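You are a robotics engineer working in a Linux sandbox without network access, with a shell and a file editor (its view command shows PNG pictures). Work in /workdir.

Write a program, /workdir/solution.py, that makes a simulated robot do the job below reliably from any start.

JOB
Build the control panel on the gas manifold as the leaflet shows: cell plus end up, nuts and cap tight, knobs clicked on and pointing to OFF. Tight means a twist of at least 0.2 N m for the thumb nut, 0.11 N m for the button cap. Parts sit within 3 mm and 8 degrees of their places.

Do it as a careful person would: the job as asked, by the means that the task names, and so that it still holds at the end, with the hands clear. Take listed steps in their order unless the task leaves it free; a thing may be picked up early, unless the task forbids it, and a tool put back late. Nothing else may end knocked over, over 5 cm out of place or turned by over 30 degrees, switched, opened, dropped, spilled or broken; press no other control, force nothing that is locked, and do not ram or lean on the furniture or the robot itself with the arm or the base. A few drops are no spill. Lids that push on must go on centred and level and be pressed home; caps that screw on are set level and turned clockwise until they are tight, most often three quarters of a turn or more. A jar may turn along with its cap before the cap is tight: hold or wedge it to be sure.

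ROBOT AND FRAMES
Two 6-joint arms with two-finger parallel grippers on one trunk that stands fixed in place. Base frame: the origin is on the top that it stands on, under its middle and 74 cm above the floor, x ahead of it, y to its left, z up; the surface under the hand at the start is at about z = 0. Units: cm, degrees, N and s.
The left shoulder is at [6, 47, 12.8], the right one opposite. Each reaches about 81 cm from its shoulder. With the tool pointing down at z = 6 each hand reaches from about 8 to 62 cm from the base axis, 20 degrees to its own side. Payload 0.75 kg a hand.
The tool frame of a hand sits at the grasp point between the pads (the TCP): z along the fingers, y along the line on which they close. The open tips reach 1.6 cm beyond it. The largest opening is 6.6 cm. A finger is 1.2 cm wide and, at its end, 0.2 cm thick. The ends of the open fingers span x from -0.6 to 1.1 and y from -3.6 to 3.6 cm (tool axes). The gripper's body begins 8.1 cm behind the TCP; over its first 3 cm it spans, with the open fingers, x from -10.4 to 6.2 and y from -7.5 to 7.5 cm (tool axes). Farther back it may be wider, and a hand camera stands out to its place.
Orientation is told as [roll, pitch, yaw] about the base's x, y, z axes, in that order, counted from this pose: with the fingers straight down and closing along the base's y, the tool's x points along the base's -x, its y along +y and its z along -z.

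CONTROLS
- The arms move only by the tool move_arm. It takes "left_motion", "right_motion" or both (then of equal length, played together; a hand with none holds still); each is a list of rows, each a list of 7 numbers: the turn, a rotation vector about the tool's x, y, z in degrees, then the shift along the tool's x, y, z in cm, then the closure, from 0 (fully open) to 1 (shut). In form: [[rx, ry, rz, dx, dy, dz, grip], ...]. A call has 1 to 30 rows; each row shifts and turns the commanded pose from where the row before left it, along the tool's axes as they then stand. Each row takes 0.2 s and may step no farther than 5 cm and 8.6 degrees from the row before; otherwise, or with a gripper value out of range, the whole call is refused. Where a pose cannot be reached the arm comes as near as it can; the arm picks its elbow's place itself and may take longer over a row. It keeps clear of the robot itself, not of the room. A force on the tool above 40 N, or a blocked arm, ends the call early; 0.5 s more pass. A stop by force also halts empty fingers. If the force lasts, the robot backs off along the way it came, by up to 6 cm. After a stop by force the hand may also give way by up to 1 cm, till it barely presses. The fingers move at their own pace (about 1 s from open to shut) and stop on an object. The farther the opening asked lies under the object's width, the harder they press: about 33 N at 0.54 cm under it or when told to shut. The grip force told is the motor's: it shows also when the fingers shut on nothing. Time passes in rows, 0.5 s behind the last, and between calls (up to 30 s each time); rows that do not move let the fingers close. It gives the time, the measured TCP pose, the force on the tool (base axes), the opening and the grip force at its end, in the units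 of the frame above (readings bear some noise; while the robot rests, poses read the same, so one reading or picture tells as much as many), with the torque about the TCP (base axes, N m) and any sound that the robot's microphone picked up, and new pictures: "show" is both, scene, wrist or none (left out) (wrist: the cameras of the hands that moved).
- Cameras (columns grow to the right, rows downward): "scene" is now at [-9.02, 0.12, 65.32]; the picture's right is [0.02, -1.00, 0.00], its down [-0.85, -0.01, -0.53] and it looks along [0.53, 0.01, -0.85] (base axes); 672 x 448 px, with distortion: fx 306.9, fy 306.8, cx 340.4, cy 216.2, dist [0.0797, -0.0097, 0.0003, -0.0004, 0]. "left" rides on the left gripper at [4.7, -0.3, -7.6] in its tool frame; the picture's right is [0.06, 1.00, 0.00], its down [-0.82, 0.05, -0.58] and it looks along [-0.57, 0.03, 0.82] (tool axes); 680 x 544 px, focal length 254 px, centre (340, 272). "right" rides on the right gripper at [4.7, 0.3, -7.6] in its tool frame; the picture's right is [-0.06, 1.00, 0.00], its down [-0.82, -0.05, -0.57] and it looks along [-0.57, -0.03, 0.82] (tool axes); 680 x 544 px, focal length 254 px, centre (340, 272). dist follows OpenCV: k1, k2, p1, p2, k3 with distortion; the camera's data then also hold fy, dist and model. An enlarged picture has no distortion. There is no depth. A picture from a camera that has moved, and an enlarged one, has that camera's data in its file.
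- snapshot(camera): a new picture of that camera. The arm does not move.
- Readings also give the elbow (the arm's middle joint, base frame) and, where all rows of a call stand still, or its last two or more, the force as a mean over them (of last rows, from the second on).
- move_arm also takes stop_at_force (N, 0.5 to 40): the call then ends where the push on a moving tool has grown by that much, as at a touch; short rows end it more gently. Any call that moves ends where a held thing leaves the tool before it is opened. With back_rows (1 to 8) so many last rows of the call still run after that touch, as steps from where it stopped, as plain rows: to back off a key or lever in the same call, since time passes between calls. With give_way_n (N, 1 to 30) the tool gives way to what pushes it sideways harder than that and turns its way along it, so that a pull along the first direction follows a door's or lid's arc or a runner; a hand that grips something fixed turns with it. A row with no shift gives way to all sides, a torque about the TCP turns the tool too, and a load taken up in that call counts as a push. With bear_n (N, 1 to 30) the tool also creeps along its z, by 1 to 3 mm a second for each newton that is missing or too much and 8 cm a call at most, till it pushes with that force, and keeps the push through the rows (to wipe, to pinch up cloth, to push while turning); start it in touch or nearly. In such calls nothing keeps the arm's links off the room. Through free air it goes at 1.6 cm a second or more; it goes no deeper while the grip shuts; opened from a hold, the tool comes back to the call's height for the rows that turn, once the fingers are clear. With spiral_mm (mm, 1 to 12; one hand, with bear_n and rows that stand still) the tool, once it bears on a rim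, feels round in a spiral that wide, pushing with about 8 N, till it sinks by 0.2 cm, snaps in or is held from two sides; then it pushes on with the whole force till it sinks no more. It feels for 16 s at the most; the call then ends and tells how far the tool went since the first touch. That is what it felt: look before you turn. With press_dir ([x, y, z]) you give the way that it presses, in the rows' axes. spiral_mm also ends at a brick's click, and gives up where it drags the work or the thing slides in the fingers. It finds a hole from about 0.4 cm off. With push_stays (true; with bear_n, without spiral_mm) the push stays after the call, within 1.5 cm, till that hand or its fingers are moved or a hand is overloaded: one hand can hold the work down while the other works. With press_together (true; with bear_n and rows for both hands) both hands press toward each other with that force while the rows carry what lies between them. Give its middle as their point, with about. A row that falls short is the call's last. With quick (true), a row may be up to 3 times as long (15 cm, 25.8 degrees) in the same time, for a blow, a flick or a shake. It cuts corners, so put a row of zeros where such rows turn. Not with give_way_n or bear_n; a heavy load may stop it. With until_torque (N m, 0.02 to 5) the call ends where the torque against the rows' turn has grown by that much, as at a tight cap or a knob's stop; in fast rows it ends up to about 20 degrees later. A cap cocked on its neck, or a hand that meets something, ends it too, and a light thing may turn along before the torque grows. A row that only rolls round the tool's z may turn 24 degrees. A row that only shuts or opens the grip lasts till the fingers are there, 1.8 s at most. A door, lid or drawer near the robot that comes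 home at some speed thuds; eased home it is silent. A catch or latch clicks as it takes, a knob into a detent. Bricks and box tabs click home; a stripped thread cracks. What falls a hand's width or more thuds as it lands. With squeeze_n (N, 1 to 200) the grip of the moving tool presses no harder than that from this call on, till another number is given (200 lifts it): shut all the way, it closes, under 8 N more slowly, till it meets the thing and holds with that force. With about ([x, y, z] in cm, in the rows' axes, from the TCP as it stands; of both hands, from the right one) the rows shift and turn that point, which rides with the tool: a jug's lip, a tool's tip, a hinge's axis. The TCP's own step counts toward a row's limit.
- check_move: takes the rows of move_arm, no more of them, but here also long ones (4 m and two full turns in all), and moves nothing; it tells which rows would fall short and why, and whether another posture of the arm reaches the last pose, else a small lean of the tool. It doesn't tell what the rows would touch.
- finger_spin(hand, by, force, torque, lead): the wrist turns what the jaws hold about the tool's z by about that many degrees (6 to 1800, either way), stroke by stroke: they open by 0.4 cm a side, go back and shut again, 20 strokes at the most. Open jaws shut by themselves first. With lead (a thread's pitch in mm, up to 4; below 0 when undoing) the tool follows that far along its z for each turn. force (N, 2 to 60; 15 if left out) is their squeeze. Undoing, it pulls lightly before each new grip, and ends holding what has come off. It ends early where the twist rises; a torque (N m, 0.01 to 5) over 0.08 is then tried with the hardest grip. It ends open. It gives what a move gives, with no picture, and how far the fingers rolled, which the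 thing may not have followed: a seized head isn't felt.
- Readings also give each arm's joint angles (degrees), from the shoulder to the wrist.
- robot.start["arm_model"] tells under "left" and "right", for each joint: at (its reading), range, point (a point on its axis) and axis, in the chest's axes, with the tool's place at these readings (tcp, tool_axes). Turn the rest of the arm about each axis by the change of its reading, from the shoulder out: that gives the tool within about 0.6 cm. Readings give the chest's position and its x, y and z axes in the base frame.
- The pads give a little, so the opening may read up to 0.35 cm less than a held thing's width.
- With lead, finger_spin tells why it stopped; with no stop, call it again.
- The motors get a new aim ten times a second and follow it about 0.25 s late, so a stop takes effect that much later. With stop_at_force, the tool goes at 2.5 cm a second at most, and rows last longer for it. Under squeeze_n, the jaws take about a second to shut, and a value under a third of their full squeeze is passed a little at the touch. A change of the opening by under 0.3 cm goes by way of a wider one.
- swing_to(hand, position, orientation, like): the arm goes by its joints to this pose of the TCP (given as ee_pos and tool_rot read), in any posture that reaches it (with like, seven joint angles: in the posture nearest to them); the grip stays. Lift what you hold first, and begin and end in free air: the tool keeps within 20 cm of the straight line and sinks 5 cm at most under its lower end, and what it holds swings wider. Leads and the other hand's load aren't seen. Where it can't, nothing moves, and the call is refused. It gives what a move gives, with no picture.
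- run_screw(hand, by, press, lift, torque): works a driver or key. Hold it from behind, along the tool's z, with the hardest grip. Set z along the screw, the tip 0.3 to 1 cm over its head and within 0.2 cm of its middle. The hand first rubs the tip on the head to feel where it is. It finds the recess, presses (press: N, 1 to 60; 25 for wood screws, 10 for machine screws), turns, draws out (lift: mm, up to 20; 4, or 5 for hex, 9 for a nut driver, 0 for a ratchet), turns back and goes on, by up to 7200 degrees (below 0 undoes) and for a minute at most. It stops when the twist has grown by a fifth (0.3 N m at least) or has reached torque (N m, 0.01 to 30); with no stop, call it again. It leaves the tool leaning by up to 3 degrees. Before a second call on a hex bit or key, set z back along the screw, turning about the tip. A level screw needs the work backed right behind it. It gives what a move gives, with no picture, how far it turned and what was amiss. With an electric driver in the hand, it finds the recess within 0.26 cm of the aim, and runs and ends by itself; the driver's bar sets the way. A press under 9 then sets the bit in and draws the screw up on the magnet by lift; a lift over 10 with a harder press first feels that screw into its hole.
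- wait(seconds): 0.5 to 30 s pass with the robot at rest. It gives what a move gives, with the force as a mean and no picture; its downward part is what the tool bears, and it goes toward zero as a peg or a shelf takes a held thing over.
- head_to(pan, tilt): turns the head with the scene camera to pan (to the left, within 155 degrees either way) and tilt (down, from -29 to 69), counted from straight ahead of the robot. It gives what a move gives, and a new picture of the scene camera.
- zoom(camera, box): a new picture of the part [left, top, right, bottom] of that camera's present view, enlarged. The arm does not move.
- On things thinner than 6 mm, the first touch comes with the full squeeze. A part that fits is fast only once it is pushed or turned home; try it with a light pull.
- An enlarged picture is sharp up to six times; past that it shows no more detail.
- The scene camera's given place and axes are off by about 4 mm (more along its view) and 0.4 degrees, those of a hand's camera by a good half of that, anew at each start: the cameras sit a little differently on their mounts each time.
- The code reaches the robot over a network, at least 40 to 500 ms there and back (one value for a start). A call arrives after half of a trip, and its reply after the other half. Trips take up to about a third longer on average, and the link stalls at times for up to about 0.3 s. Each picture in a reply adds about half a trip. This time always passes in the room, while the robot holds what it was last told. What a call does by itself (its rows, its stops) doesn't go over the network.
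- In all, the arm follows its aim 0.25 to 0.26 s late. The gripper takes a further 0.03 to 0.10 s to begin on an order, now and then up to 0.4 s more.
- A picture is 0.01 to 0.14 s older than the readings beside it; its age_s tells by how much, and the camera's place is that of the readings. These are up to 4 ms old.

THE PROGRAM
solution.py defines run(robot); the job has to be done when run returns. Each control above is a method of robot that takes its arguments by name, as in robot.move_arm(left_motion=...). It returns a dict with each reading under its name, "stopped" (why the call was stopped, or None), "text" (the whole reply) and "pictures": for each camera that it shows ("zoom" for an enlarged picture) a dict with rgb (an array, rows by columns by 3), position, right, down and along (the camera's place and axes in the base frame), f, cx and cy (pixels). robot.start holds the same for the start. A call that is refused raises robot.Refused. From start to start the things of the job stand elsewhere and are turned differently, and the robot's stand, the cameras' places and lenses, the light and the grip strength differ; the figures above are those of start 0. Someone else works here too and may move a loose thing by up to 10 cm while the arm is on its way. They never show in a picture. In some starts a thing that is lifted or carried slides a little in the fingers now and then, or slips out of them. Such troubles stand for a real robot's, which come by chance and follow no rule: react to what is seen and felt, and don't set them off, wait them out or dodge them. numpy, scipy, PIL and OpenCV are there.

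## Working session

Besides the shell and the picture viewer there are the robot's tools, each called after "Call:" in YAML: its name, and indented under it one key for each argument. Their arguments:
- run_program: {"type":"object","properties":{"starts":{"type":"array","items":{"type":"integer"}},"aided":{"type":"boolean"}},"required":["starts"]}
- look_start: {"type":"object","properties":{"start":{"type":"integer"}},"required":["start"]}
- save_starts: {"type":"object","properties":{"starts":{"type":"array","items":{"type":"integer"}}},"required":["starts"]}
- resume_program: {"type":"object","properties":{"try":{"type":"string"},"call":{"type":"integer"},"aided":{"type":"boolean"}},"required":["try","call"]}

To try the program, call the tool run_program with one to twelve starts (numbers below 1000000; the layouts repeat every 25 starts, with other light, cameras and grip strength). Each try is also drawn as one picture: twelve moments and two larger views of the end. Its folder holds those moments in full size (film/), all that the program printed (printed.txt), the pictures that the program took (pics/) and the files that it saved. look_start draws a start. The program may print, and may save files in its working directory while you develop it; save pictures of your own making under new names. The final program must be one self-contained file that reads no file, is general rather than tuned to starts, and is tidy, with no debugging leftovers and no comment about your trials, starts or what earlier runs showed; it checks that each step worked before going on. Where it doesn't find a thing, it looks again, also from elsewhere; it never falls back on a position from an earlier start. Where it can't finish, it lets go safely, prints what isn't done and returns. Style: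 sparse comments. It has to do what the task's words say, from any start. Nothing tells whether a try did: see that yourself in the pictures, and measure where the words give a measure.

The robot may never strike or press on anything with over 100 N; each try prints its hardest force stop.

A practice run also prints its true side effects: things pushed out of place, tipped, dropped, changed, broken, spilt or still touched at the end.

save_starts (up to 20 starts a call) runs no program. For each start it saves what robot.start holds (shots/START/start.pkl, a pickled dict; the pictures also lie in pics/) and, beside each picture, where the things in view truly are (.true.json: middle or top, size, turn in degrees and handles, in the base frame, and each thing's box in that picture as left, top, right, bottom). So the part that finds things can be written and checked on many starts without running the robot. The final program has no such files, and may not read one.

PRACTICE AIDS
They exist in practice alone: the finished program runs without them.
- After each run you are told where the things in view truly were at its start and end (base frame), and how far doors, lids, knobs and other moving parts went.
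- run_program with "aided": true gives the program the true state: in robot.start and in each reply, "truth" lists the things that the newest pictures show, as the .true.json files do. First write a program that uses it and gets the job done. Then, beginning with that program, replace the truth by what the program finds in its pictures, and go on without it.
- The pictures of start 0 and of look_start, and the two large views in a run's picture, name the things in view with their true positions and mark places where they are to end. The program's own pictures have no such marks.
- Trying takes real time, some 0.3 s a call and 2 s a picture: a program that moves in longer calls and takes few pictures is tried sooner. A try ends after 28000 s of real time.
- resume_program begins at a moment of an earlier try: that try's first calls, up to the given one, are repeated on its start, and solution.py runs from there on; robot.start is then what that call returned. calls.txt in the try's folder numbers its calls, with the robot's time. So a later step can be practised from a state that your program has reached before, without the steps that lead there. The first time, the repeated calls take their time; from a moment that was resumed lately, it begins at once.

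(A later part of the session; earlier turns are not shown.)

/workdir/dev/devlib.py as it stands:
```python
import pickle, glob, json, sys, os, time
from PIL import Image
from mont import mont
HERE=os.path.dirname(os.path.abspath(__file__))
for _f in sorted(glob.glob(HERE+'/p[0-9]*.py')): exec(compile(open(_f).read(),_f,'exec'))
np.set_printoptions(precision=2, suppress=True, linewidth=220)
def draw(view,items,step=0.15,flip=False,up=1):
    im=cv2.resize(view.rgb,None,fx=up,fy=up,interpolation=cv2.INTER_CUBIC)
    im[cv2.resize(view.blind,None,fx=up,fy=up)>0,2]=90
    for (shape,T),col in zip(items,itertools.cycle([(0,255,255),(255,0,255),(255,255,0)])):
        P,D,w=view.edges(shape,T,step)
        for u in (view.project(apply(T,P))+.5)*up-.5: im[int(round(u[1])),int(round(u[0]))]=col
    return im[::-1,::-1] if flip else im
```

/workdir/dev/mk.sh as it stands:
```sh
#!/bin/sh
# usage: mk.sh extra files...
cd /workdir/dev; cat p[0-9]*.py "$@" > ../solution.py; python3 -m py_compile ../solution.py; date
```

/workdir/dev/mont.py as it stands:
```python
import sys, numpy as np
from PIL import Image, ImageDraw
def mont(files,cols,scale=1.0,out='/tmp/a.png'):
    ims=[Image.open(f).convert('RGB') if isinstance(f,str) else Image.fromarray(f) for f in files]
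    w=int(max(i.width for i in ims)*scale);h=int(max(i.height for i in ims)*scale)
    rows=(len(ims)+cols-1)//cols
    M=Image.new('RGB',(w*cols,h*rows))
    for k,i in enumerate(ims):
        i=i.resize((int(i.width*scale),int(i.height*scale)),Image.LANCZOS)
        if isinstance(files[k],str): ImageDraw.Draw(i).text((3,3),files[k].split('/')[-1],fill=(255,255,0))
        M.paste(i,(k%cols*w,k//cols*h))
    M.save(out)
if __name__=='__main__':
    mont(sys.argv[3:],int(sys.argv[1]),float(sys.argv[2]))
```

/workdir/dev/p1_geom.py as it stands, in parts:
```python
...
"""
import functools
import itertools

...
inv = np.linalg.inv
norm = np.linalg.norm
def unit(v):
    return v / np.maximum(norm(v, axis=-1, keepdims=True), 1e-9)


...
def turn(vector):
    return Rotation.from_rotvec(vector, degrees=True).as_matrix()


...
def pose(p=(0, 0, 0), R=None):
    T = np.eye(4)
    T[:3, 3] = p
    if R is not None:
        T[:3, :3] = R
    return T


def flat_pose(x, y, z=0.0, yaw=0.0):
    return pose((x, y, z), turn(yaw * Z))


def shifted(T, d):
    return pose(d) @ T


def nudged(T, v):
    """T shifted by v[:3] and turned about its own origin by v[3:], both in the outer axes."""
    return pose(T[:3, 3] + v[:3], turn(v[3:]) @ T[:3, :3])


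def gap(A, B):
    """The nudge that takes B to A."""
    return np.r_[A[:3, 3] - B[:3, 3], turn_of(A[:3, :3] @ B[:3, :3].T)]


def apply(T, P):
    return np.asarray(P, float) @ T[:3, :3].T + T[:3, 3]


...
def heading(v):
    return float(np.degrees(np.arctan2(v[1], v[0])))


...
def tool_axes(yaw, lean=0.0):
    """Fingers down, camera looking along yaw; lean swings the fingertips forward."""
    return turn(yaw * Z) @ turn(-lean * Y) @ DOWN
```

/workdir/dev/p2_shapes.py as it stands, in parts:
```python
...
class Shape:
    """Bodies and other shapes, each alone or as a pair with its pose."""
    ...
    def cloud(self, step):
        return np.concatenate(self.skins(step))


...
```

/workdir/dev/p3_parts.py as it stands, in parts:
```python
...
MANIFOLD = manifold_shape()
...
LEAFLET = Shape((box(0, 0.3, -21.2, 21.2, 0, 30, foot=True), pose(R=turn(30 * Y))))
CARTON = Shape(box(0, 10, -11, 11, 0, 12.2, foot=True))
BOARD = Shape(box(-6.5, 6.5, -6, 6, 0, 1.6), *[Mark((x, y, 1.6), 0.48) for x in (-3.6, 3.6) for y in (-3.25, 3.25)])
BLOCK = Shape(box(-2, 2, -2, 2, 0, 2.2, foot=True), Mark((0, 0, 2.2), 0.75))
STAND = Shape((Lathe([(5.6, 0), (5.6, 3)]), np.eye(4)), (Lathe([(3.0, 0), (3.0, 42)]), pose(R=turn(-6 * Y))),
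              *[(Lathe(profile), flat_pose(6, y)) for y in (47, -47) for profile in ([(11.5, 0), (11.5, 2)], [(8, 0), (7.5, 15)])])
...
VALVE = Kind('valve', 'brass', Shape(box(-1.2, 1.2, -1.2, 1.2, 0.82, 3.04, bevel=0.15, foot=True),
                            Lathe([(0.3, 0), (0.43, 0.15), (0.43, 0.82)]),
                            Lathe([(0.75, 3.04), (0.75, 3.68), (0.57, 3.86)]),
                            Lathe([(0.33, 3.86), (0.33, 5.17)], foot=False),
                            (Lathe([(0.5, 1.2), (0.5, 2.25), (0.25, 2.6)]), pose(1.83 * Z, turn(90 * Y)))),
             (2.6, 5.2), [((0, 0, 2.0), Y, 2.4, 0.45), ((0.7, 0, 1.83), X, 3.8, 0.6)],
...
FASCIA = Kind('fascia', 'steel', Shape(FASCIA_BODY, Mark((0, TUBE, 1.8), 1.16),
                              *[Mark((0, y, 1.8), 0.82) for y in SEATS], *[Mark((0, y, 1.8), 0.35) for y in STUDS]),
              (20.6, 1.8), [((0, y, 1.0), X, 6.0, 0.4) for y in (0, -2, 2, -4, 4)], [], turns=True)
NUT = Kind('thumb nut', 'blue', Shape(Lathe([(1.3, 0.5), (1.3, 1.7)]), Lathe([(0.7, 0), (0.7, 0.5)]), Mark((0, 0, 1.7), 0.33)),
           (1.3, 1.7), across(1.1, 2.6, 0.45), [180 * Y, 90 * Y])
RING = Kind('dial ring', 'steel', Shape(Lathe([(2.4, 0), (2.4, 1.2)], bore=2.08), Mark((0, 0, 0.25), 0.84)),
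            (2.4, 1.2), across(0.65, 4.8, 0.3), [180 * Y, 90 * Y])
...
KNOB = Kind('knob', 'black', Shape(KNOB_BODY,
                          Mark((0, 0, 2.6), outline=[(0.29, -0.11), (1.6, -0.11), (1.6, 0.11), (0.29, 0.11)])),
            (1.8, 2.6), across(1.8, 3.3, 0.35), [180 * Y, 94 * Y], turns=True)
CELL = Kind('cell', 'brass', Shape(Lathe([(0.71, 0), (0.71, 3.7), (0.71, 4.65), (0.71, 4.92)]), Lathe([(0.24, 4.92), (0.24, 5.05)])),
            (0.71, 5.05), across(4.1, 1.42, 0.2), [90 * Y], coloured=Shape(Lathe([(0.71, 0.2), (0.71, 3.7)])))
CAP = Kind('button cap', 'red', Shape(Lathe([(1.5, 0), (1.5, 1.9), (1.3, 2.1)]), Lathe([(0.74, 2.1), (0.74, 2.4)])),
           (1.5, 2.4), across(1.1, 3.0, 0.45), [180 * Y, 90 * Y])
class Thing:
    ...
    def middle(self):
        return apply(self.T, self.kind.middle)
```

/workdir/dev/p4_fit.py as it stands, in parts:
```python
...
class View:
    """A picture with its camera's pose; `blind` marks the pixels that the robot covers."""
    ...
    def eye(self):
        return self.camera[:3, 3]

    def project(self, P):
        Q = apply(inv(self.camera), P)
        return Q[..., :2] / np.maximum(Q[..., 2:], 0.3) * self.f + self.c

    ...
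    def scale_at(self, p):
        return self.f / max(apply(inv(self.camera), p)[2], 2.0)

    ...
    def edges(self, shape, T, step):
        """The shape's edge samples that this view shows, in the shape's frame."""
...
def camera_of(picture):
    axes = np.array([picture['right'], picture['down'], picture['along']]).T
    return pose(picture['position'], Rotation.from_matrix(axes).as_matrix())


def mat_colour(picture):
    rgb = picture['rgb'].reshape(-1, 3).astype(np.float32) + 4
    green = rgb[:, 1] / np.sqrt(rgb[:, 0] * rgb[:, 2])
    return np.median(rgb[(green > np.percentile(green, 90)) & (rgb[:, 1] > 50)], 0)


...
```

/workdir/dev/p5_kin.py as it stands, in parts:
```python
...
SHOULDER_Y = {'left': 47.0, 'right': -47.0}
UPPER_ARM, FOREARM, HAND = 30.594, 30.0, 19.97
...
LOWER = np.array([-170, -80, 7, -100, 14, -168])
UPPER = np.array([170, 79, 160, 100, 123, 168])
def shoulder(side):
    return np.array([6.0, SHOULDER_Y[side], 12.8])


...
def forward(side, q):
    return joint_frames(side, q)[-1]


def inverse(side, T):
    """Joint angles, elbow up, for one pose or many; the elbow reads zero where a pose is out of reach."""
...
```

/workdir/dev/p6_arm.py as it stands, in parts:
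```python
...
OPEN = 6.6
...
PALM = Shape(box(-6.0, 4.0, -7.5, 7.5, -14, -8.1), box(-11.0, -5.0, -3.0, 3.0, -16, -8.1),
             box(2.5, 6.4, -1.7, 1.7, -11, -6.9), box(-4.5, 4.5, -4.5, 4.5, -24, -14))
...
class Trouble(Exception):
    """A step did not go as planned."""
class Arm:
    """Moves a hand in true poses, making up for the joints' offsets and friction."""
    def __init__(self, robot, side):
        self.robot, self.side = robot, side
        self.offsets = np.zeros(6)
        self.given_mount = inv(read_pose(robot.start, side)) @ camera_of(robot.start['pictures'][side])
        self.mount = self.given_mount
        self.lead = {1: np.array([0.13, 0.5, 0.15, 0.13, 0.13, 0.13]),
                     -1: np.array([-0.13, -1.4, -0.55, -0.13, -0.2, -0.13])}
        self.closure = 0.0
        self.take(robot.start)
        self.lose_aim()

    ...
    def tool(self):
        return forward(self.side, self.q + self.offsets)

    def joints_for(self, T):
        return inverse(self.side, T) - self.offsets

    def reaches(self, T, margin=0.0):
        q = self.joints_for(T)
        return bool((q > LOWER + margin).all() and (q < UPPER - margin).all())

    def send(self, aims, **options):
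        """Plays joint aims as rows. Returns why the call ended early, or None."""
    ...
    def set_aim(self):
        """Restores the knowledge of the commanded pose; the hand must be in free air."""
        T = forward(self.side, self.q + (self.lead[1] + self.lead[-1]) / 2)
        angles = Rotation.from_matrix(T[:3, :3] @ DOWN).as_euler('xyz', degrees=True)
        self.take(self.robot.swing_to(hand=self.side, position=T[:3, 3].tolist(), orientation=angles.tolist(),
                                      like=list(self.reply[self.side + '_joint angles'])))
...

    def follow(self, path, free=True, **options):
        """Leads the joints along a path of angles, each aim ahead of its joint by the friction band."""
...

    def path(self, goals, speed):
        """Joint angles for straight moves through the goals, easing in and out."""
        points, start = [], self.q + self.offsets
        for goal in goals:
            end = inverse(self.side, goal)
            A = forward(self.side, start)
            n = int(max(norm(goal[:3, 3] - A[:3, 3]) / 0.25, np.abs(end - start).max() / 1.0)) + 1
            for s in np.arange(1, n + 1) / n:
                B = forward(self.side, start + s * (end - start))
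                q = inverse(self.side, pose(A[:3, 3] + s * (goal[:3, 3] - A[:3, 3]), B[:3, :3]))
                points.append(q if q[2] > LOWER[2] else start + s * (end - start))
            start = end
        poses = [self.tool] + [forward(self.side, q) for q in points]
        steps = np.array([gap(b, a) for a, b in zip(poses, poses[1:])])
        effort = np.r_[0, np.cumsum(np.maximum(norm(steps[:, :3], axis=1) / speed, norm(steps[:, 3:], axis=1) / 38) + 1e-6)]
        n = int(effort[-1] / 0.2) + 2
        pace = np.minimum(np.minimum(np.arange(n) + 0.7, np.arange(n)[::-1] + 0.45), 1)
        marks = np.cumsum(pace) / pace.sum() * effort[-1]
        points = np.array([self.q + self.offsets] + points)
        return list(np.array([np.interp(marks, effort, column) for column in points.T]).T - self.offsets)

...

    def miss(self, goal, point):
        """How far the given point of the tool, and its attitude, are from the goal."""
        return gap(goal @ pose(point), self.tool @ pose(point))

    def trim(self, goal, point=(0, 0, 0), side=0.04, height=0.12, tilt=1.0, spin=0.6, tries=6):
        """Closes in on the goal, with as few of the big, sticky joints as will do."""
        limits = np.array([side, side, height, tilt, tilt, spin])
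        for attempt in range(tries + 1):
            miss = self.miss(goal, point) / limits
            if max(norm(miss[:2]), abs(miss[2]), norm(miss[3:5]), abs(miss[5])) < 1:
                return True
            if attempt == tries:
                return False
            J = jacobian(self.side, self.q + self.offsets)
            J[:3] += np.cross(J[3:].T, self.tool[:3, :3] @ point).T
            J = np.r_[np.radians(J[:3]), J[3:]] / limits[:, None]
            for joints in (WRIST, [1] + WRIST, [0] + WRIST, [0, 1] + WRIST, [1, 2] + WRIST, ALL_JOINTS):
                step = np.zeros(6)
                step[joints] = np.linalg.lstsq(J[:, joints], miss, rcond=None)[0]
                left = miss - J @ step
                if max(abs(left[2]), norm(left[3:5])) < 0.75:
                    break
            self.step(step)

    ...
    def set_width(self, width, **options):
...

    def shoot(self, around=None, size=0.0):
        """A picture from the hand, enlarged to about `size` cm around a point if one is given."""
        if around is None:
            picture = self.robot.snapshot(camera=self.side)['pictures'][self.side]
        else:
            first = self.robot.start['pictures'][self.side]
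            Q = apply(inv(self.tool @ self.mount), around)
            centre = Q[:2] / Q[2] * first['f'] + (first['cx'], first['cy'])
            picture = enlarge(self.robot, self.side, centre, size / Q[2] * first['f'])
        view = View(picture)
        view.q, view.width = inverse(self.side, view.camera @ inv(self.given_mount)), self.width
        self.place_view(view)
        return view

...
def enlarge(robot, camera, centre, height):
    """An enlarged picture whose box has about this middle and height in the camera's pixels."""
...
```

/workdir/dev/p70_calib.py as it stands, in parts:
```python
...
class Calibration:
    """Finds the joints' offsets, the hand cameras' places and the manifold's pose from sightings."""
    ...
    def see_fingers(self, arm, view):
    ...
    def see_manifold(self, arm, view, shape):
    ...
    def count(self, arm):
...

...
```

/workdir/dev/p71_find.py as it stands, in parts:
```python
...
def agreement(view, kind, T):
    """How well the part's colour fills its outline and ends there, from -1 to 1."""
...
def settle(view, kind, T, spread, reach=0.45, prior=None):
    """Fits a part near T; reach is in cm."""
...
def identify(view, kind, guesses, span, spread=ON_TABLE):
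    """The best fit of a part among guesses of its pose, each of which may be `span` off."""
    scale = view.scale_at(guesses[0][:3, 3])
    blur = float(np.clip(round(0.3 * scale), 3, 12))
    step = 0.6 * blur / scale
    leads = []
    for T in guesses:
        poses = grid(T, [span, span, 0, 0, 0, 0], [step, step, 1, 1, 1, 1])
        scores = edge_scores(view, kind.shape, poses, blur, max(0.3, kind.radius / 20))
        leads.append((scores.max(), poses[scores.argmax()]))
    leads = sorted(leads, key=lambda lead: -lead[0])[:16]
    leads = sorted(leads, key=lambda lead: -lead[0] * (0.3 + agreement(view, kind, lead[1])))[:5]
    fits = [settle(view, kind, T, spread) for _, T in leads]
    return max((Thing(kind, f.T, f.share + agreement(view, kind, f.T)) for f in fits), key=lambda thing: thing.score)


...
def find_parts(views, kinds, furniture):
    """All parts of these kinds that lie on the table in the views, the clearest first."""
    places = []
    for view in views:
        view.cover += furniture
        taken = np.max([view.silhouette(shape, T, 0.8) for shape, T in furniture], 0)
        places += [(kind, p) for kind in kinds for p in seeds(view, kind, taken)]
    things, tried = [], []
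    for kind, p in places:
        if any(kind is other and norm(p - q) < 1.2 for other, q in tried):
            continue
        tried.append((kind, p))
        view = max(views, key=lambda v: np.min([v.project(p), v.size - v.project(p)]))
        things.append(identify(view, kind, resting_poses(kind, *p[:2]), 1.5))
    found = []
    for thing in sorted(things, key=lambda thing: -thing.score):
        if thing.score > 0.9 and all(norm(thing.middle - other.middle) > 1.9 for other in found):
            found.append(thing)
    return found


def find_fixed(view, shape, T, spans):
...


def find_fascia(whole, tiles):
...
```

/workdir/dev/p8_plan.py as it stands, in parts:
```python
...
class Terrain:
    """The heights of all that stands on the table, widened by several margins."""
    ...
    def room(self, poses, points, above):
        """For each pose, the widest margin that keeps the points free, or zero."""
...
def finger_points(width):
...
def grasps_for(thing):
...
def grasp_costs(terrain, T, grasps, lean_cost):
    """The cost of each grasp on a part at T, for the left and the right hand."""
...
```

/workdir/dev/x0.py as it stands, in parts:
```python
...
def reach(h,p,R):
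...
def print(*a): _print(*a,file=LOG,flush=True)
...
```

```bash
cd /workdir/dev; python3 - <<'E'
s=open('p4_fit.py').read()
s=s.replace('''    def project(self, P):''','''    def seen_from(self, frame):
        """The same view with its poses told in another frame."""
        view = copy.copy(self)
        view.camera, view.cover = inv(frame) @ self.camera, [(shape, inv(frame) @ T) for shape, T in self.cover]
        return view

    def project(self, P):''')
open('p4_fit.py','w').write(s)
s=open('p1_geom.py').read()
s=s.replace("import functools\n","import copy\nimport functools\n")
open('p1_geom.py','w').write(s)
s=open('p71_find.py').read()
s=s.replace("Thing(kind, f.T, f.share + agreement(view, kind, f.T)) for f in fits)","Thing(kind, f.T, f.share + agreement(view, kind, f.T) - 0.2 * (f.T[2, 2] < 0.9)) for f in fits)")
s=s.replace("thing.score > 0.9 and all(norm(thing.middle - other.middle) > 1.9","thing.score > 1.1 and all(norm(thing.middle - other.middle) > 2.4")
open('p71_find.py','w').write(s)
s=open('p6_arm.py').read()
s=s.replace("        self.closure = 0.0\n","        self.closure, self.load = 0.0, None\n        self.mat = mat_colour(robot.start['pictures'][side])\n")
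s=s.replace("        view = View(picture)\n","        view = View(picture)\n        view.mat = self.mat\n")
i=s.index("    def path(self"); j=s.index("    def miss(self")
s=s[:i]+'''    def straight(self, A, B, spacing=0.25):
        """True joint angles along the line from A to B, where it is within reach."""
        start, end = inverse(self.side, A), inverse(self.side, B)
        n = int(max(norm(B[:3, 3] - A[:3, 3]), np.abs(end - start).max() / 5) / spacing) + 2
        s = np.linspace(0, 1, n)[:, None]
        blend = start + s * (end - start)
        poses = np.array([forward(self.side, q) for q in blend])
        poses[:, :3, 3] = A[:3, 3] + s * (B[:3, 3] - A[:3, 3])
        q = inverse(self.side, poses)
        return np.where(((q > LOWER) & (q < UPPER)).all(), q, blend)

    def path(self, goals, speed):
        """Joint angles, a row apart, for straight moves through the goals that ease in and out."""
        rows = []
        for A, B in zip([self.tool, *goals], goals):
            points = self.straight(A, B, 0.6)
            poses = [forward(self.side, q) for q in points]
            steps = np.array([gap(b, a) for a, b in zip(poses, poses[1:])])
            effort = np.r_[0, np.cumsum(np.maximum(norm(steps[:, :3], axis=1) / speed, norm(steps[:, 3:], axis=1) / 38) + 1e-6)]
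            if effort[-1] < 0.01 and B is not goals[-1]:
                continue
            n = int(effort[-1] / 0.2) + 2
            pace = np.minimum(np.minimum(np.arange(n) + 0.7, np.arange(n)[::-1] + 0.45), 1)
            marks = np.cumsum(pace) / pace.sum() * effort[-1]
            rows += list(np.array([np.interp(marks, effort, column) for column in points.T]).T - self.offsets)
        return rows

    def move(self, *goals, speed=18.0, **options):
        stopped = self.follow(self.path(goals, speed), **options)
        if stopped:
            raise Trouble(stopped)

    def raised(self, T, height):
        """T lifted, and drawn in toward the shoulder as far as that takes."""
        T = shifted(T, height * Z)
        w = T[:3, 3] - HAND * T[:3, 2] - shoulder(self.side)
        spare = np.sqrt(max(60.0 ** 2 - w[2] ** 2, 0)) - norm(w[:2])
        return shifted(T, min(spare, 0) * unit(w * (1, 1, 0)))

    def looking_at(self, point, yaw, lean, distance):
        R = tool_axes(yaw, lean)
        return pose(point - distance * R @ turn(-13 * Y) @ Z - R @ self.mount[:3, 3], R)

'''+s[j:]
s=s.replace("side=0.04, height=0.12, tilt=1.0, spin=0.6, tries=6","side=0.08, height=0.2, tilt=1.2, spin=1.0, tries=4")
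open('p6_arm.py','w').write(s)
E
cat > p90_bench.py <<'E'
# ---------------------------------------------------------------- the bench

FURNITURE = ((LEAFLET, (15.5, 2), (5, 8, 9)), (CARTON, (24, -44), (6, 8, 12)),
             (BOARD, (-8.3, -30.7), (5, 5, 6)), (BLOCK, (10, -27.5), (5, 5, 6)))
CALIBRATION_LOOKS = ((12, 0, 10), (14, -50, 0), (10, 45, 20), (6, 90, 25), (12, 90, 0), (14, 135, 0), (12, 180, 10))
SMALL_PARTS = [VALVE, NUT, RING, KNOB, CELL, CAP]


class Bench:
    """What stands where, and the ways to look at it, take it and put it down."""

    def __init__(self, robot):
        self.robot = robot
        self.arms = [Arm(robot, 'left'), Arm(robot, 'right')]
        self.mat = mat_colour(robot.start['pictures']['scene'])
        self.scene_error = np.eye(4)
        self.manifold, self.furniture, self.loose, self.fitted = None, [], [], []
        self.ground = Terrain([(STAND, np.eye(4))])

    def assembly(self):
        return Shape(MANIFOLD, *[(thing.kind.shape, thing.T) for thing in self.fitted])

    def terrain(self, without=None):
        items = [(thing.kind.shape, thing.T) for thing in self.loose if thing is not without]
        return Terrain(items + [(thing.kind.shape, self.manifold @ thing.T) for thing in self.fitted], self.ground)

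    def travel(self, arm, goal, speed=18.0):
        """Goes up, across and down, as low as is safe."""
        if not arm.aim_known:
            arm.set_aim()
        terrain, start = self.terrain(), arm.tool
        points, floor = finger_points(round(max(arm.width, OPEN * (1 - arm.closure)), 1)), 6.0
        if arm.load:
            points, floor = np.r_[points, apply(arm.load.T, arm.load.kind.shape.cloud(0.6))], 2.0
        lowest = min(apply(T, points)[:, 2].min() - T[2, 3] for T in (start, goal))
        level = max(start[2, 3], goal[2, 3], floor - lowest)
        for extra, via in itertools.product((0, 1, 2, 3.5, 5, 7, 10, 14, 19), (False, True)):
            ends = [start, *[pose((24, SHOULDER_Y[arm.side] / 2, 0), goal[:3, :3])] * via, goal]
            way = [arm.raised(T, level + extra - T[2, 3]) for T in ends]
            poses = np.array([forward(arm.side, q) for A, B in zip(way, way[1:]) for q in arm.straight(A, B, 0.8)])
            if (all(arm.reaches(T) for T in way[1:]) and terrain.room(poses, points, 1.0).min() >= 0.8
                    and terrain.room(poses, PALM.cloud(2.0), 1.5).min() > 0.8):
                first, last = (arm.raised(T, min(4, level + extra - T[2, 3])) for T in (start, goal))
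                bends = [[T] * int(norm(T[:2, 3] - U[:2, 3]) > 0.2) for T, U in ((first, way[0]), (last, way[-1]))]
                return arm.move(*bends[0], *way, *bends[1], goal, speed=speed)
        raise Trouble('no free way')

    def park(self, arm):
        goal = pose((27, SHOULDER_Y[arm.side], 24), tool_axes(0))
        if norm(arm.tool[:3, 3] - goal[:3, 3]) > 3:
            self.travel(arm, goal)

    def use(self, arm):
        for other in self.arms:
            if other is not arm:
                self.park(other)
        return arm

    def scene_view(self, around=None, size=0.0):
        """A picture from the head, enlarged to about `size` cm around a point if one is given."""
        if around is None:
            picture = self.robot.snapshot(camera='scene')['pictures']['scene']
        else:
            whole = self.whole
            picture = enlarge(self.robot, 'scene', whole.project(np.asarray(around, float)), size * whole.scale_at(around))
        view = View(picture, self.scene_error @ camera_of(picture))
        view.mat = self.mat
        return view

    def set_up(self):
        """Finds the manifold and the furniture, and calibrates both arms on the manifold."""
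        for arm in self.arms:
            self.park(arm)
        self.whole = self.scene_view()
        fit = find_fixed(self.whole, MANIFOLD, flat_pose(36, 0), (14, 14, 12))
        if fit.share < 0.7:
            raise Trouble('the manifold is not to be seen')
        self.furniture = [(shape, find_fixed(self.whole, shape, fit.T @ flat_pose(*near), spans).T)
                          for shape, near, spans in FURNITURE]
        self.manifold = fit.T
        self.ground = Terrain([(STAND, np.eye(4)), (MANIFOLD, fit.T)] + self.furniture)
        calibration = Calibration(self.arms, fit.T)
        for arm, s in zip(self.arms, (1, -1)):
            fingers_seen = False
            for y, yaw, lean in CALIBRATION_LOOKS:
                if not fingers_seen:
                    fingers_seen = calibration.see_fingers(arm, arm.shoot(apply(arm.tool, (0, 0, 1)), 8))
                point = apply(calibration.manifold, (0, s * y, 3))
                goal = arm.looking_at(point, -s * yaw, lean, 22)
                if arm.reaches(goal, 3):
                    self.travel(arm, goal)
                    calibration.see_manifold(arm, arm.shoot(point, 30), MANIFOLD)
            if calibration.count(arm) < 3:
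                raise Trouble(f'the {arm.side} arm could not be calibrated')
            self.park(arm)
        self.manifold = calibration.manifold
        self.scene_error = self.manifold @ inv(fit.T)
        self.whole.camera = self.scene_error @ self.whole.camera
        self.furniture = [(shape, self.scene_error @ T) for shape, T in self.furniture]
        self.ground = Terrain([(STAND, np.eye(4)), (MANIFOLD, self.manifold)] + self.furniture)

    def survey(self):
        for arm in self.arms:
            self.park(arm)
        tiles = [self.scene_view((x, y, 0), size) for x, size in ((50, 48), (18, 40)) for y in (29, -29)]
        fixed = [(STAND, np.eye(4)), (self.assembly(), self.manifold)] + self.furniture
        self.loose = []
        if not any(thing.kind is FASCIA for thing in self.fitted):
            self.loose = [find_fascia(self.scene_view(), tiles)]
        self.loose += find_parts(tiles, SMALL_PARTS, fixed + [(thing.kind.shape, thing.T) for thing in self.loose])

    def hand_view(self, arm, around=None, size=0.0, without=None):
        view = arm.shoot(around, size)
        view.cover += [(thing.kind.shape, thing.T) for thing in self.loose if thing is not without]
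        return view

    def look_again(self, arm, thing, span):
        """Corrects a loose part's pose from the hand; it has to be about where and how it was."""
        kind = thing.kind
        view = self.hand_view(arm, thing.middle, 2 * (kind.radius + span) + 2, thing)
        view.cover.append((self.assembly(), self.manifold))
        guesses = [nudged(thing.T, np.r_[0, 0, 0, 0, 0, a]) for a in ((0, -10, 10) if kind is VALVE else (0,))]
        found = identify(view, kind, guesses, span, [1, 1, 0.15, 0.01, 0.01, 10])
        self.note('look', view, [(kind.shape, found.T)], kind.name, round(found.score, 2), gap(found.T, thing.T))
        if found.score < 1.0:
            raise Trouble(f'the {kind.name} is not where it was')
        before, thing.T = thing.T, found.T
        return before

    def look_in_hand(self, arm, view):
        """Corrects the held part's pose in the tool's frame."""
        load = arm.load
        fit = settle(view.seen_from(view.tool), load.kind, load.T, [0.25, 0.05, 0.2, 1.5, 5, 4], 0.35)
        self.note('hand', view, [(load.kind.shape, view.tool @ fit.T)], round(fit.share, 2), gap(fit.T, load.T))
        if fit.share > 0.5:
            load.T = fit.T
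        return fit.share > 0.5

    def pick(self, arm, thing, grasp):
        kind = thing.kind
        arm.closure = 1 - grasp.opening / OPEN
        self.travel(arm, arm.raised(thing.T @ grasp.T, 6.5))
        self.look_again(arm, thing, 1.5)
        arm.move(arm.raised(thing.T @ grasp.T, 5), arm.raised(thing.T @ grasp.T, 2.2), speed=8)
        self.look_again(arm, thing, 0.5)
        goal = thing.T @ grasp.T
        arm.move(goal, speed=4, stop_at_force=14)
        arm.trim(goal, 1.3 * Z)
        self.note('at', None, None, inv(goal)[:3, :3] @ arm.miss(goal, 1.3 * Z)[:3])
        arm.set_width(0)
        self.note('width', None, None, arm.width, arm.reply[arm.side + '_gripper_force'], arm.force)
        if abs(arm.width + 0.15 - grasp.width) > 0.4:
            raise Trouble(f'the grip missed the {kind.name}')
        held = inv(arm.tool) @ thing.T
        centre = apply(held @ grasp.T, (0, 0, 1.2))
        arm.load = Thing(kind, shifted(held, -centre[1] * Y))
        self.loose.remove(thing)
        arm.move(arm.raised(arm.tool, 2.0), speed=6)
        self.look_in_hand(arm, arm.shoot(apply(arm.tool, arm.load.middle), 8))

    def set_down(self, arm, T, grasp):
        """Stands the held part on the table."""
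        load = arm.load
        self.travel(arm, arm.raised(T @ inv(load.T), 1.5), speed=14)
        self.look_in_hand(arm, arm.shoot(apply(arm.tool, load.middle), 8))
        goal = T @ inv(load.T)
        arm.move(shifted(goal, 0.5 * Z), speed=4)
        arm.trim(shifted(goal, 0.5 * Z), load.T[:3, 3], side=0.3, tilt=0.7)
        for k in range(6):
            arm.move(shifted(arm.tool, -0.25 * Z), speed=2, free=False) if k == 0 else arm.send([inverse(arm.side, shifted(forward(arm.side, arm.aim), -0.15 * Z))] * 3)
            self.note('down', None, None, (arm.tool @ load.T)[:3, 3] - T[:3, 3], arm.force)
            if arm.force[2] > 4:
                break
        thing = Thing(load.kind, arm.tool @ load.T)
        arm.set_width(grasp.opening)
        arm.load = None
        arm.move(arm.raised(arm.tool, 4), speed=6)
        self.loose.append(thing)
        self.look_again(arm, thing, 0.6)
        return thing


E
cat > dbg.py <<'E'
import pickle, time, traceback
from PIL import Image, ImageDraw
np.set_printoptions(precision=2, suppress=True, linewidth=220)
LOG=open('log.txt','w'); COUNT=[0]
def log(*a): print(*a,file=LOG,flush=True)
def save(name,obj): pickle.dump(obj,open(name+'.pkl','wb'))
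def lite(view):
    v=copy.copy(view); v.maps={}; d=dict(v.__dict__); d.pop('tones'); d['cover']=[]; return d
def note(self,tag,view,items,*a):
    t=max(arm.reply['t'] for arm in self.arms)
    if view is None: return log('%6.1f    '%t,tag,*a)
    COUNT[0]+=1; log('%6.1f #%03d'%(t,COUNT[0]),tag,*a)
    im=view.rgb.copy()
    for (shape,T),col in zip(items,itertools.cycle([(0,255,255),(255,0,255),(255,255,0)])):
        P,D,w=view.edges(shape,T,min(.3,4/view.scale_at(T[:3,3])))
        for u in view.project(apply(T,P)).round().astype(int): im[u[1],u[0]]=col
    Image.fromarray(im[::-1,::-1] if hasattr(view,'q') else im).save('n%03d.jpg'%COUNT[0],quality=92)
    if KEEP: save('n%03d'%COUNT[0],(tag,lite(view),[T for s,T in items]))
Bench.note=note; KEEP=True
E
cat > e1.py <<'E'
def run(robot):
    B=Bench(robot); B.set_up(); B.survey()
    log([(t.kind.name,t.middle.round(0),round(t.score,2)) for t in B.loose])
    for kind in (KNOB,RING,NUT,CAP,CELL,VALVE):
      try:
        ths=[t for t in B.loose if t.kind is kind]; th=min(ths,key=lambda t:norm(t.middle[:2]-(28,30*np.sign(t.middle[1]))))
        gs=grasps_for(th); c=grasp_costs(B.terrain(th),th.T,gs,2); c[:,[g.width>3.5 and kind is VALVE for g in gs]]=np.inf; h,i=np.unravel_index(c.argmin(),c.shape); g=gs[i]; arm=B.use(B.arms[h]); other=B.arms[1-h]; s=1-2*h
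        T0=th.T; B.pick(arm,th,g); T0=th.T
        B.travel(arm,pose((28,6*s,24),tool_axes(0)))
        P=apply(arm.tool,arm.load.middle)
        for lean,yaw in((45,90),(62,90),(80,90),(95,90)):
            R=tool_axes(s*yaw,lean); T=pose(P-16*R@turn(-22*Y)@Z-R@other.mount[:3,3],R)
            log(other.joints_for(T))
            if other.reaches(T,1):
                other.move(T); v=other.shoot(P,8); B.note('show',v,[(kind.shape,arm.tool@arm.load.T)],kind.name,lean)
        other.move(pose((27,-47*s,24),tool_axes(0)))
        B.set_down(arm,flat_pose(*T0[:2,3],0,heading(T0[:,0])),g)
      except Trouble as e:
        log('TROUBLE',e); log(traceback.format_exc()[-600:])
        for a in B.arms: a.set_width(6); a.load=None; a.move(a.raised(a.tool,8))
E
./mk.sh dbg.py e1.py
```

```text
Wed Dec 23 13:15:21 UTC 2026
```

Call:
run_program:
  starts: [2,13]

```text
start 2: the program ran to its end; ended at 315 s after 160 calls; force stops 0; side effects: none; picture: runs/012_start2/film.png
truly, at the start (base frame, cm): panel fascia middle [17.9, 4.8, 0.9], turned -90.0 degrees; gas valve middle [40.4, 11.3, 2.6], turned 53.0 degrees; dial ring middle [39.5, 26.1, 0.6], turned -177.0 degrees; gas valve middle [6.5, -29.3, 2.6], turned -166.0 degrees; dial ring middle [19.0, 43.7, 0.6], turned 134.0 degrees; gas valve middle [24.6, -15.1, 2.6], turned 45.0 degrees; dial ring middle [3.3, 24.9, 0.6], turned 11.0 degrees; gas valve middle [8.4, -16.1, 2.6], turned 171.0 degrees; dial ring middle [44.1, 35.3, 0.6], turned 57.0 degrees; igniter cell middle [32.6, -27.8, 2.5], turned 88.0 degrees; valve knob middle [9.4, 16.2, 1.3], turned 158.0 degrees; valve knob middle [21.9, 52.3, 1.3], turned -128.0 degrees; valve knob middle [32.7, 33.8, 1.3], turned 83.0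 degrees; valve knob middle [24.7, 18.1, 1.3], turned -12.0 degrees; thumb nut middle [41.0, -5.8, 0.9], turned -71.0 degrees; thumb nut middle [30.2, -39.5, 0.9], turned 11.0 degrees
truly, at the end (base frame, cm): panel fascia middle [17.9, 4.8, 0.9], turned -90.0 degrees; gas valve middle [40.4, 11.3, 2.6], turned 53.0 degrees; dial ring middle [39.4, 26.2, 0.6], turned -177.0 degrees; gas valve middle [6.5, -29.3, 2.6], turned -166.0 degrees; dial ring middle [19.0, 43.7, 0.6], turned 134.0 degrees; gas valve middle [24.6, -15.0, 2.6], turned 45.0 degrees; dial ring middle [3.3, 24.9, 0.6], turned 11.0 degrees; gas valve middle [8.4, -16.1, 2.6], turned 171.0 degrees; dial ring middle [44.1, 35.3, 0.6], turned 57.0 degrees; igniter cell middle [32.6, -27.8, 2.5], turned 88.0 degrees; valve knob middle [9.4, 16.2, 1.3], turned 158.0 degrees; valve knob middle [21.9, 52.3, 1.3], turned -128.0 degrees; valve knob middle [32.7, 33.8, 1.3], turned 87.0 degrees; valve knob middle [24.7, 18.1, 1.3], turned -12.0 degrees; thumb nut middle [41.0, -5.8, 0.9], turned -71.0 degrees; thumb nut middle [30.2, -39.4, 0.9], turned -6.0 degrees

start 13: the program ran to its end; ended at 309 s after 153 calls; force stops 0; side effects: none; picture: runs/012_start13/film.png
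truly, at the start (base frame, cm): panel fascia middle [27.1, -4.5, 0.9], turned -90.0 degrees; gas valve middle [55.4, -48.0, 2.6], turned -127.0 degrees; dial ring middle [15.5, 13.9, 0.6], turned -100.0 degrees; gas valve middle [44.8, -39.2, 2.6], turned -112.0 degrees; dial ring middle [26.6, 32.2, 0.6], turned 158.0 degrees; gas valve middle [34.3, -3.2, 2.6], turned 140.0 degrees; dial ring middle [48.8, 12.0, 0.6], turned 161.0 degrees; gas valve middle [20.1, -25.9, 2.6], turned 141.0 degrees; dial ring middle [53.4, 34.2, 0.6], turned 157.0 degrees; igniter cell middle [49.8, -23.7, 2.5], turned 61.0 degrees; valve knob middle [43.2, 27.1, 1.3], turned 3.0 degrees; valve knob middle [32.9, 23.7, 1.3], turned 96.0 degrees; valve knob middle [53.9, 20.2, 1.3], turned -106.0 degrees; valve knob middle [52.9, 43.2, 1.3], turned -75.0 degrees; thumb nut middle [48.5, -15.9, 0.9], turned -156.0 degrees; thumb nut middle [59.4, -33.5, 0.9], turned -158.0 degrees
truly, at the end (base frame, cm): panel fascia middle [27.1, -4.5, 0.9], turned -90.0 degrees; gas valve middle [55.4, -48.0, 2.6], turned -127.0 degrees; dial ring middle [15.5, 13.9, 0.6], turned -100.0 degrees; gas valve middle [44.8, -39.2, 2.6], turned -112.0 degrees; dial ring middle [26.5, 32.0, 0.6], turned 158.0 degrees; gas valve middle [34.3, -3.2, 2.6], turned 140.0 degrees; dial ring middle [48.8, 12.0, 0.6], turned 161.0 degrees; gas valve middle [20.0, -25.9, 2.6], turned 141.0 degrees; dial ring middle [53.4, 34.2, 0.6], turned 157.0 degrees; igniter cell middle [49.8, -23.7, 2.5], turned 61.0 degrees; valve knob middle [43.2, 27.1, 1.3], turned 3.0 degrees; valve knob middle [33.0, 23.6, 1.3], turned 91.0 degrees; valve knob middle [53.9, 20.2, 1.3], turned -106.0 degrees; valve knob middle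 [52.9, 43.2, 1.3], turned -75.0 degrees; thumb nut middle [48.4, -16.0, 0.9], turned -167.0 degrees; thumb nut middle [59.4, -33.5, 0.9], turned -158.0 degrees
```

```bash
cd /workdir; grep -v '^\[ *-\?[0-9]' runs/012_start2/log.txt | cut -c1-200 | head -90; grep -A8 TROUBLE runs/012_start13/log.txt | cut -c1-150; python3 dev/mont.py 6 0.33 $(ls runs/012_start2/n0*.jpg | head -36)
```

```text
[('fascia', array([18.,  5.,  1.]), np.float64(0.86)), ('thumb nut', array([41., -6.,  1.]), np.float64(1.95)), ('thumb nut', array([ 30., -40.,   1.]), np.float64(1.93)), ('dial ring', array([ 3., 25
 112.8 #001 look knob 1.35 [ 0.22 -0.15  0.35 -0.   -0.    5.34]
 115.2 #002 look knob 1.29 [-0.04  0.02 -0.04 -0.   -0.   -1.1 ]
 122.2     at [ 0.09  0.04 -0.03]
 123.5     width 3.38 24.6 [ 2.3 -0.3 -0.2]
 125.0 #003 hand 0.71 [-0.03 -0.    0.13  0.93  1.6   3.59]
 133.8 #004 show knob 45
 135.9 #005 show knob 62
 145.3 #006 hand 0.67 [-0.01 -0.    0.    0.06 -0.02 -0.03]
 148.5     down [0.03 0.01 0.25] [ 0.2 -0.7  6.9]
 151.6 #007 look knob 1.32 [-0.08 -0.02  0.11 -0.01  0.01  4.16]
 154.7 #008 look dial ring 1.66 [ 0.19 -0.21 -0.08 -0.   -0.    0.79]
 157.1 #009 look dial ring 1.61 [ 0.03  0.04 -0.04 -0.    0.   -0.01]
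 159.5     at [ 0.06  0.04 -0.01]
 161.3     width 4.68 25.1 [-1.3 -0.8  6.5]
 162.8 #010 hand 0.9 [-0.04  0.01 -0.07  0.34 -0.07  0.04]
 171.5 #011 show dial ring 45
 173.5 #012 show dial ring 62
 182.9 #013 hand 0.88 [-0.01 -0.   -0.    0.02  0.03  0.02]
 186.1     down [-0.03 -0.01  0.14] [ 1.5 -0.4  2.1]
 187.4     down [-0.06  0.04 -0.06] [0.2 0.  5.6]
 190.5 #014 look dial ring 1.62 [ 0.01  0.02 -0.07 -0.   -0.    0.13]
 198.3 #015 look thumb nut 1.7 [-0.29  0.54 -0.03  0.    0.   -0.21]
 200.9 #016 look thumb nut 1.65 [-0.05 -0.02 -0.04 -0.    0.    1.89]
 203.2     at [ 0.02 -0.07  0.  ]
 204.4     width 2.48 25.0 [-0.2  1.   5.8]
 205.9 #017 hand 0.84 [-0.06 -0.01  0.2   0.4  -0.64  0.04]
 215.1 #018 show thumb nut 45
 217.2 #019 show thumb nut 62
 227.6 #020 hand 0.74 [-0.05 -0.    0.05  0.15  0.94 -0.02]
 230.8     down [0.   0.08 0.27] [ 0.  -0.6  1. ]
 232.1     down [0.02 0.09 0.09] [-0.1 -0.5  2.2]
 233.4     down [0.03 0.07 0.03] [0.4 0.2 1.5]
 234.7     down [ 0.04  0.09 -0.1 ] [0.5 0.7 2.1]
 236.0     down [ 0.07  0.1  -0.27] [ 0.1 -0.4  2.8]
 237.3     down [ 0.08  0.1  -0.29] [-1.2  0.5 16.5]
 240.4 #021 look thumb nut 1.71 [ 0.01  0.02 -0.1   0.   -0.   -0.8 ]
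 244.5 #022 look button cap 0.97 [-0.05  0.11  0.06  0.   -0.   -0.02]
TROUBLE the button cap is not where it was
Traceback (most recent call last):
  File "solution.py", line 1355, in run
    T0=th.T; B.pick(arm,th,g); T0=th.T
             ~~~~~~^^^^^^^^^^
  File "solution.py", line 1289, in pick
    self.look_again(arm, thing, 1.5)
    ~~~~~~~~~~~~~~~^^^^^^^^^^^^^^^^^
  File "solution.py", line 1272, in look_again
    raise Trouble(f'the {kind.name} is not where it was')
<run_path>.Trouble: the button cap is not where it was

 255.4 #023 look cell 0.93 [-0.32  0.5  -0.03  0.    0.   -0.  ]
TROUBLE the cell is not where it was
Traceback (most recent call last):
  File "solution.py", line 1355, in run
    T0=th.T; B.pick(arm,th,g); T0=th.T
             ~~~~~~^^^^^^^^^^
  File "solution.py", line 1289, in pick
    self.look_again(arm, thing, 1.5)
    ~~~~~~~~~~~~~~~^^^^^^^^^^^^^^^^^
  File "solution.py", line 1272, in look_again
    raise Trouble(f'the {kind.name} is not where it was')
<run_path>.Trouble: the cell is not where it was

 268.4 #024 look valve 1.46 [-0.14  0.4  -0.34  0.    0.   -1.38]
 271.1 #025 look valve 1.45 [ 0.01 -0.06  0.05  0.    0.   -0.01]
 277.0     at [ 0.01 -0.05 -0.11]
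 278.1     width 2.33 25.3 [ 0.5  0.1 -0.8]
 279.6 #026 hand 0.88 [ 0.06  0.02 -0.02 -0.59 -0.35 -0.26]
 290.5 #027 show valve 45
 292.5 #028 show valve 62
 303.7 #029 hand 0.9 [-0.   -0.    0.01  0.05  0.11 -0.05]
 306.7     down [0.05 0.   0.42] [0.1 0.1 0. ]
 308.0     down [0.03 0.07 0.16] [ 0.2 -0.7  0.2]
 309.4     down [0.05 0.09 0.  ] [0.7 0.2 0.4]
 310.7     down [ 0.05  0.09 -0.12] [ 0.9 -0.1  1.1]
 312.0     down [ 0.02  0.1  -0.28] [ 0.4 -0.4  4.5]
 315.0 #030 look valve 1.44 [ 0.    0.05 -0.05  0.    0.   -0.25]
TROUBLE the button cap is not where it was
Traceback (most recent call last):
  File "solution.py", line 1355, in run
    T0=th.T; B.pick(arm,th,g); T0=th.T
             ~~~~~~^^^^^^^^^^
  File "solution.py", line 1289, in pick
    self.look_again(arm, thing, 1.5)
    ~~~~~~~~~~~~~~~^^^^^^^^^^^^^^^^^
  File "solution.py", line 1272, in look_again
--
TROUBLE the cell is not where it was
Traceback (most recent call last):
  File "solution.py", line 1355, in run
    T0=th.T; B.pick(arm,th,g); T0=th.T
             ~~~~~~^^^^^^^^^^
  File "solution.py", line 1289, in pick
    self.look_again(arm, thing, 1.5)
    ~~~~~~~~~~~~~~~^^^^^^^^^^^^^^^^^
  File "solution.py", line 1272, in look_again
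```

View /tmp/a.png

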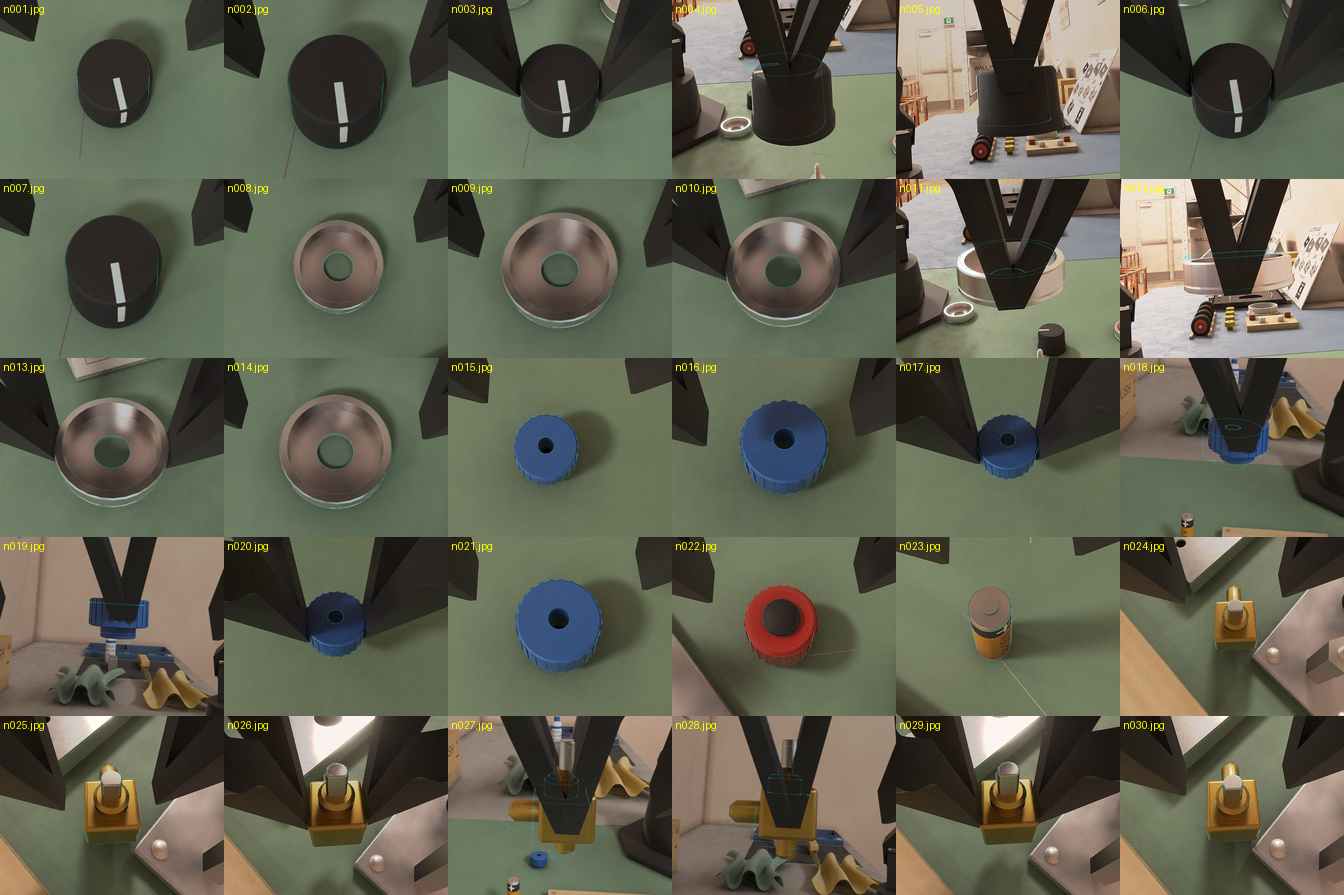

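```bash
cd /workdir/dev; cat > t4.py <<'E'
from devlib import *
def ld(run,n):
    tag,d,Ts=pickle.load(open(f'../runs/{run}/n%03d.pkl'%n,'rb')); v=View(dict(rgb=d['rgb'],f=d['f'],cx=d['c'][0],cy=d['c'][1]),d['camera']); v.__dict__.update(d); return v,Ts
if __name__=='__main__':
  ims=[]
  for n in(5,12,19,28,22,23):
    v,Ts=ld('012_start2',n); g=(255*(v.rgb/255.)**.6).astype(np.uint8)[::-1,::-1]; ims.append(g[60:500,120:560])
  mont(ims,3,1)
E
python3 t4.py
```

```text
(no output)
```

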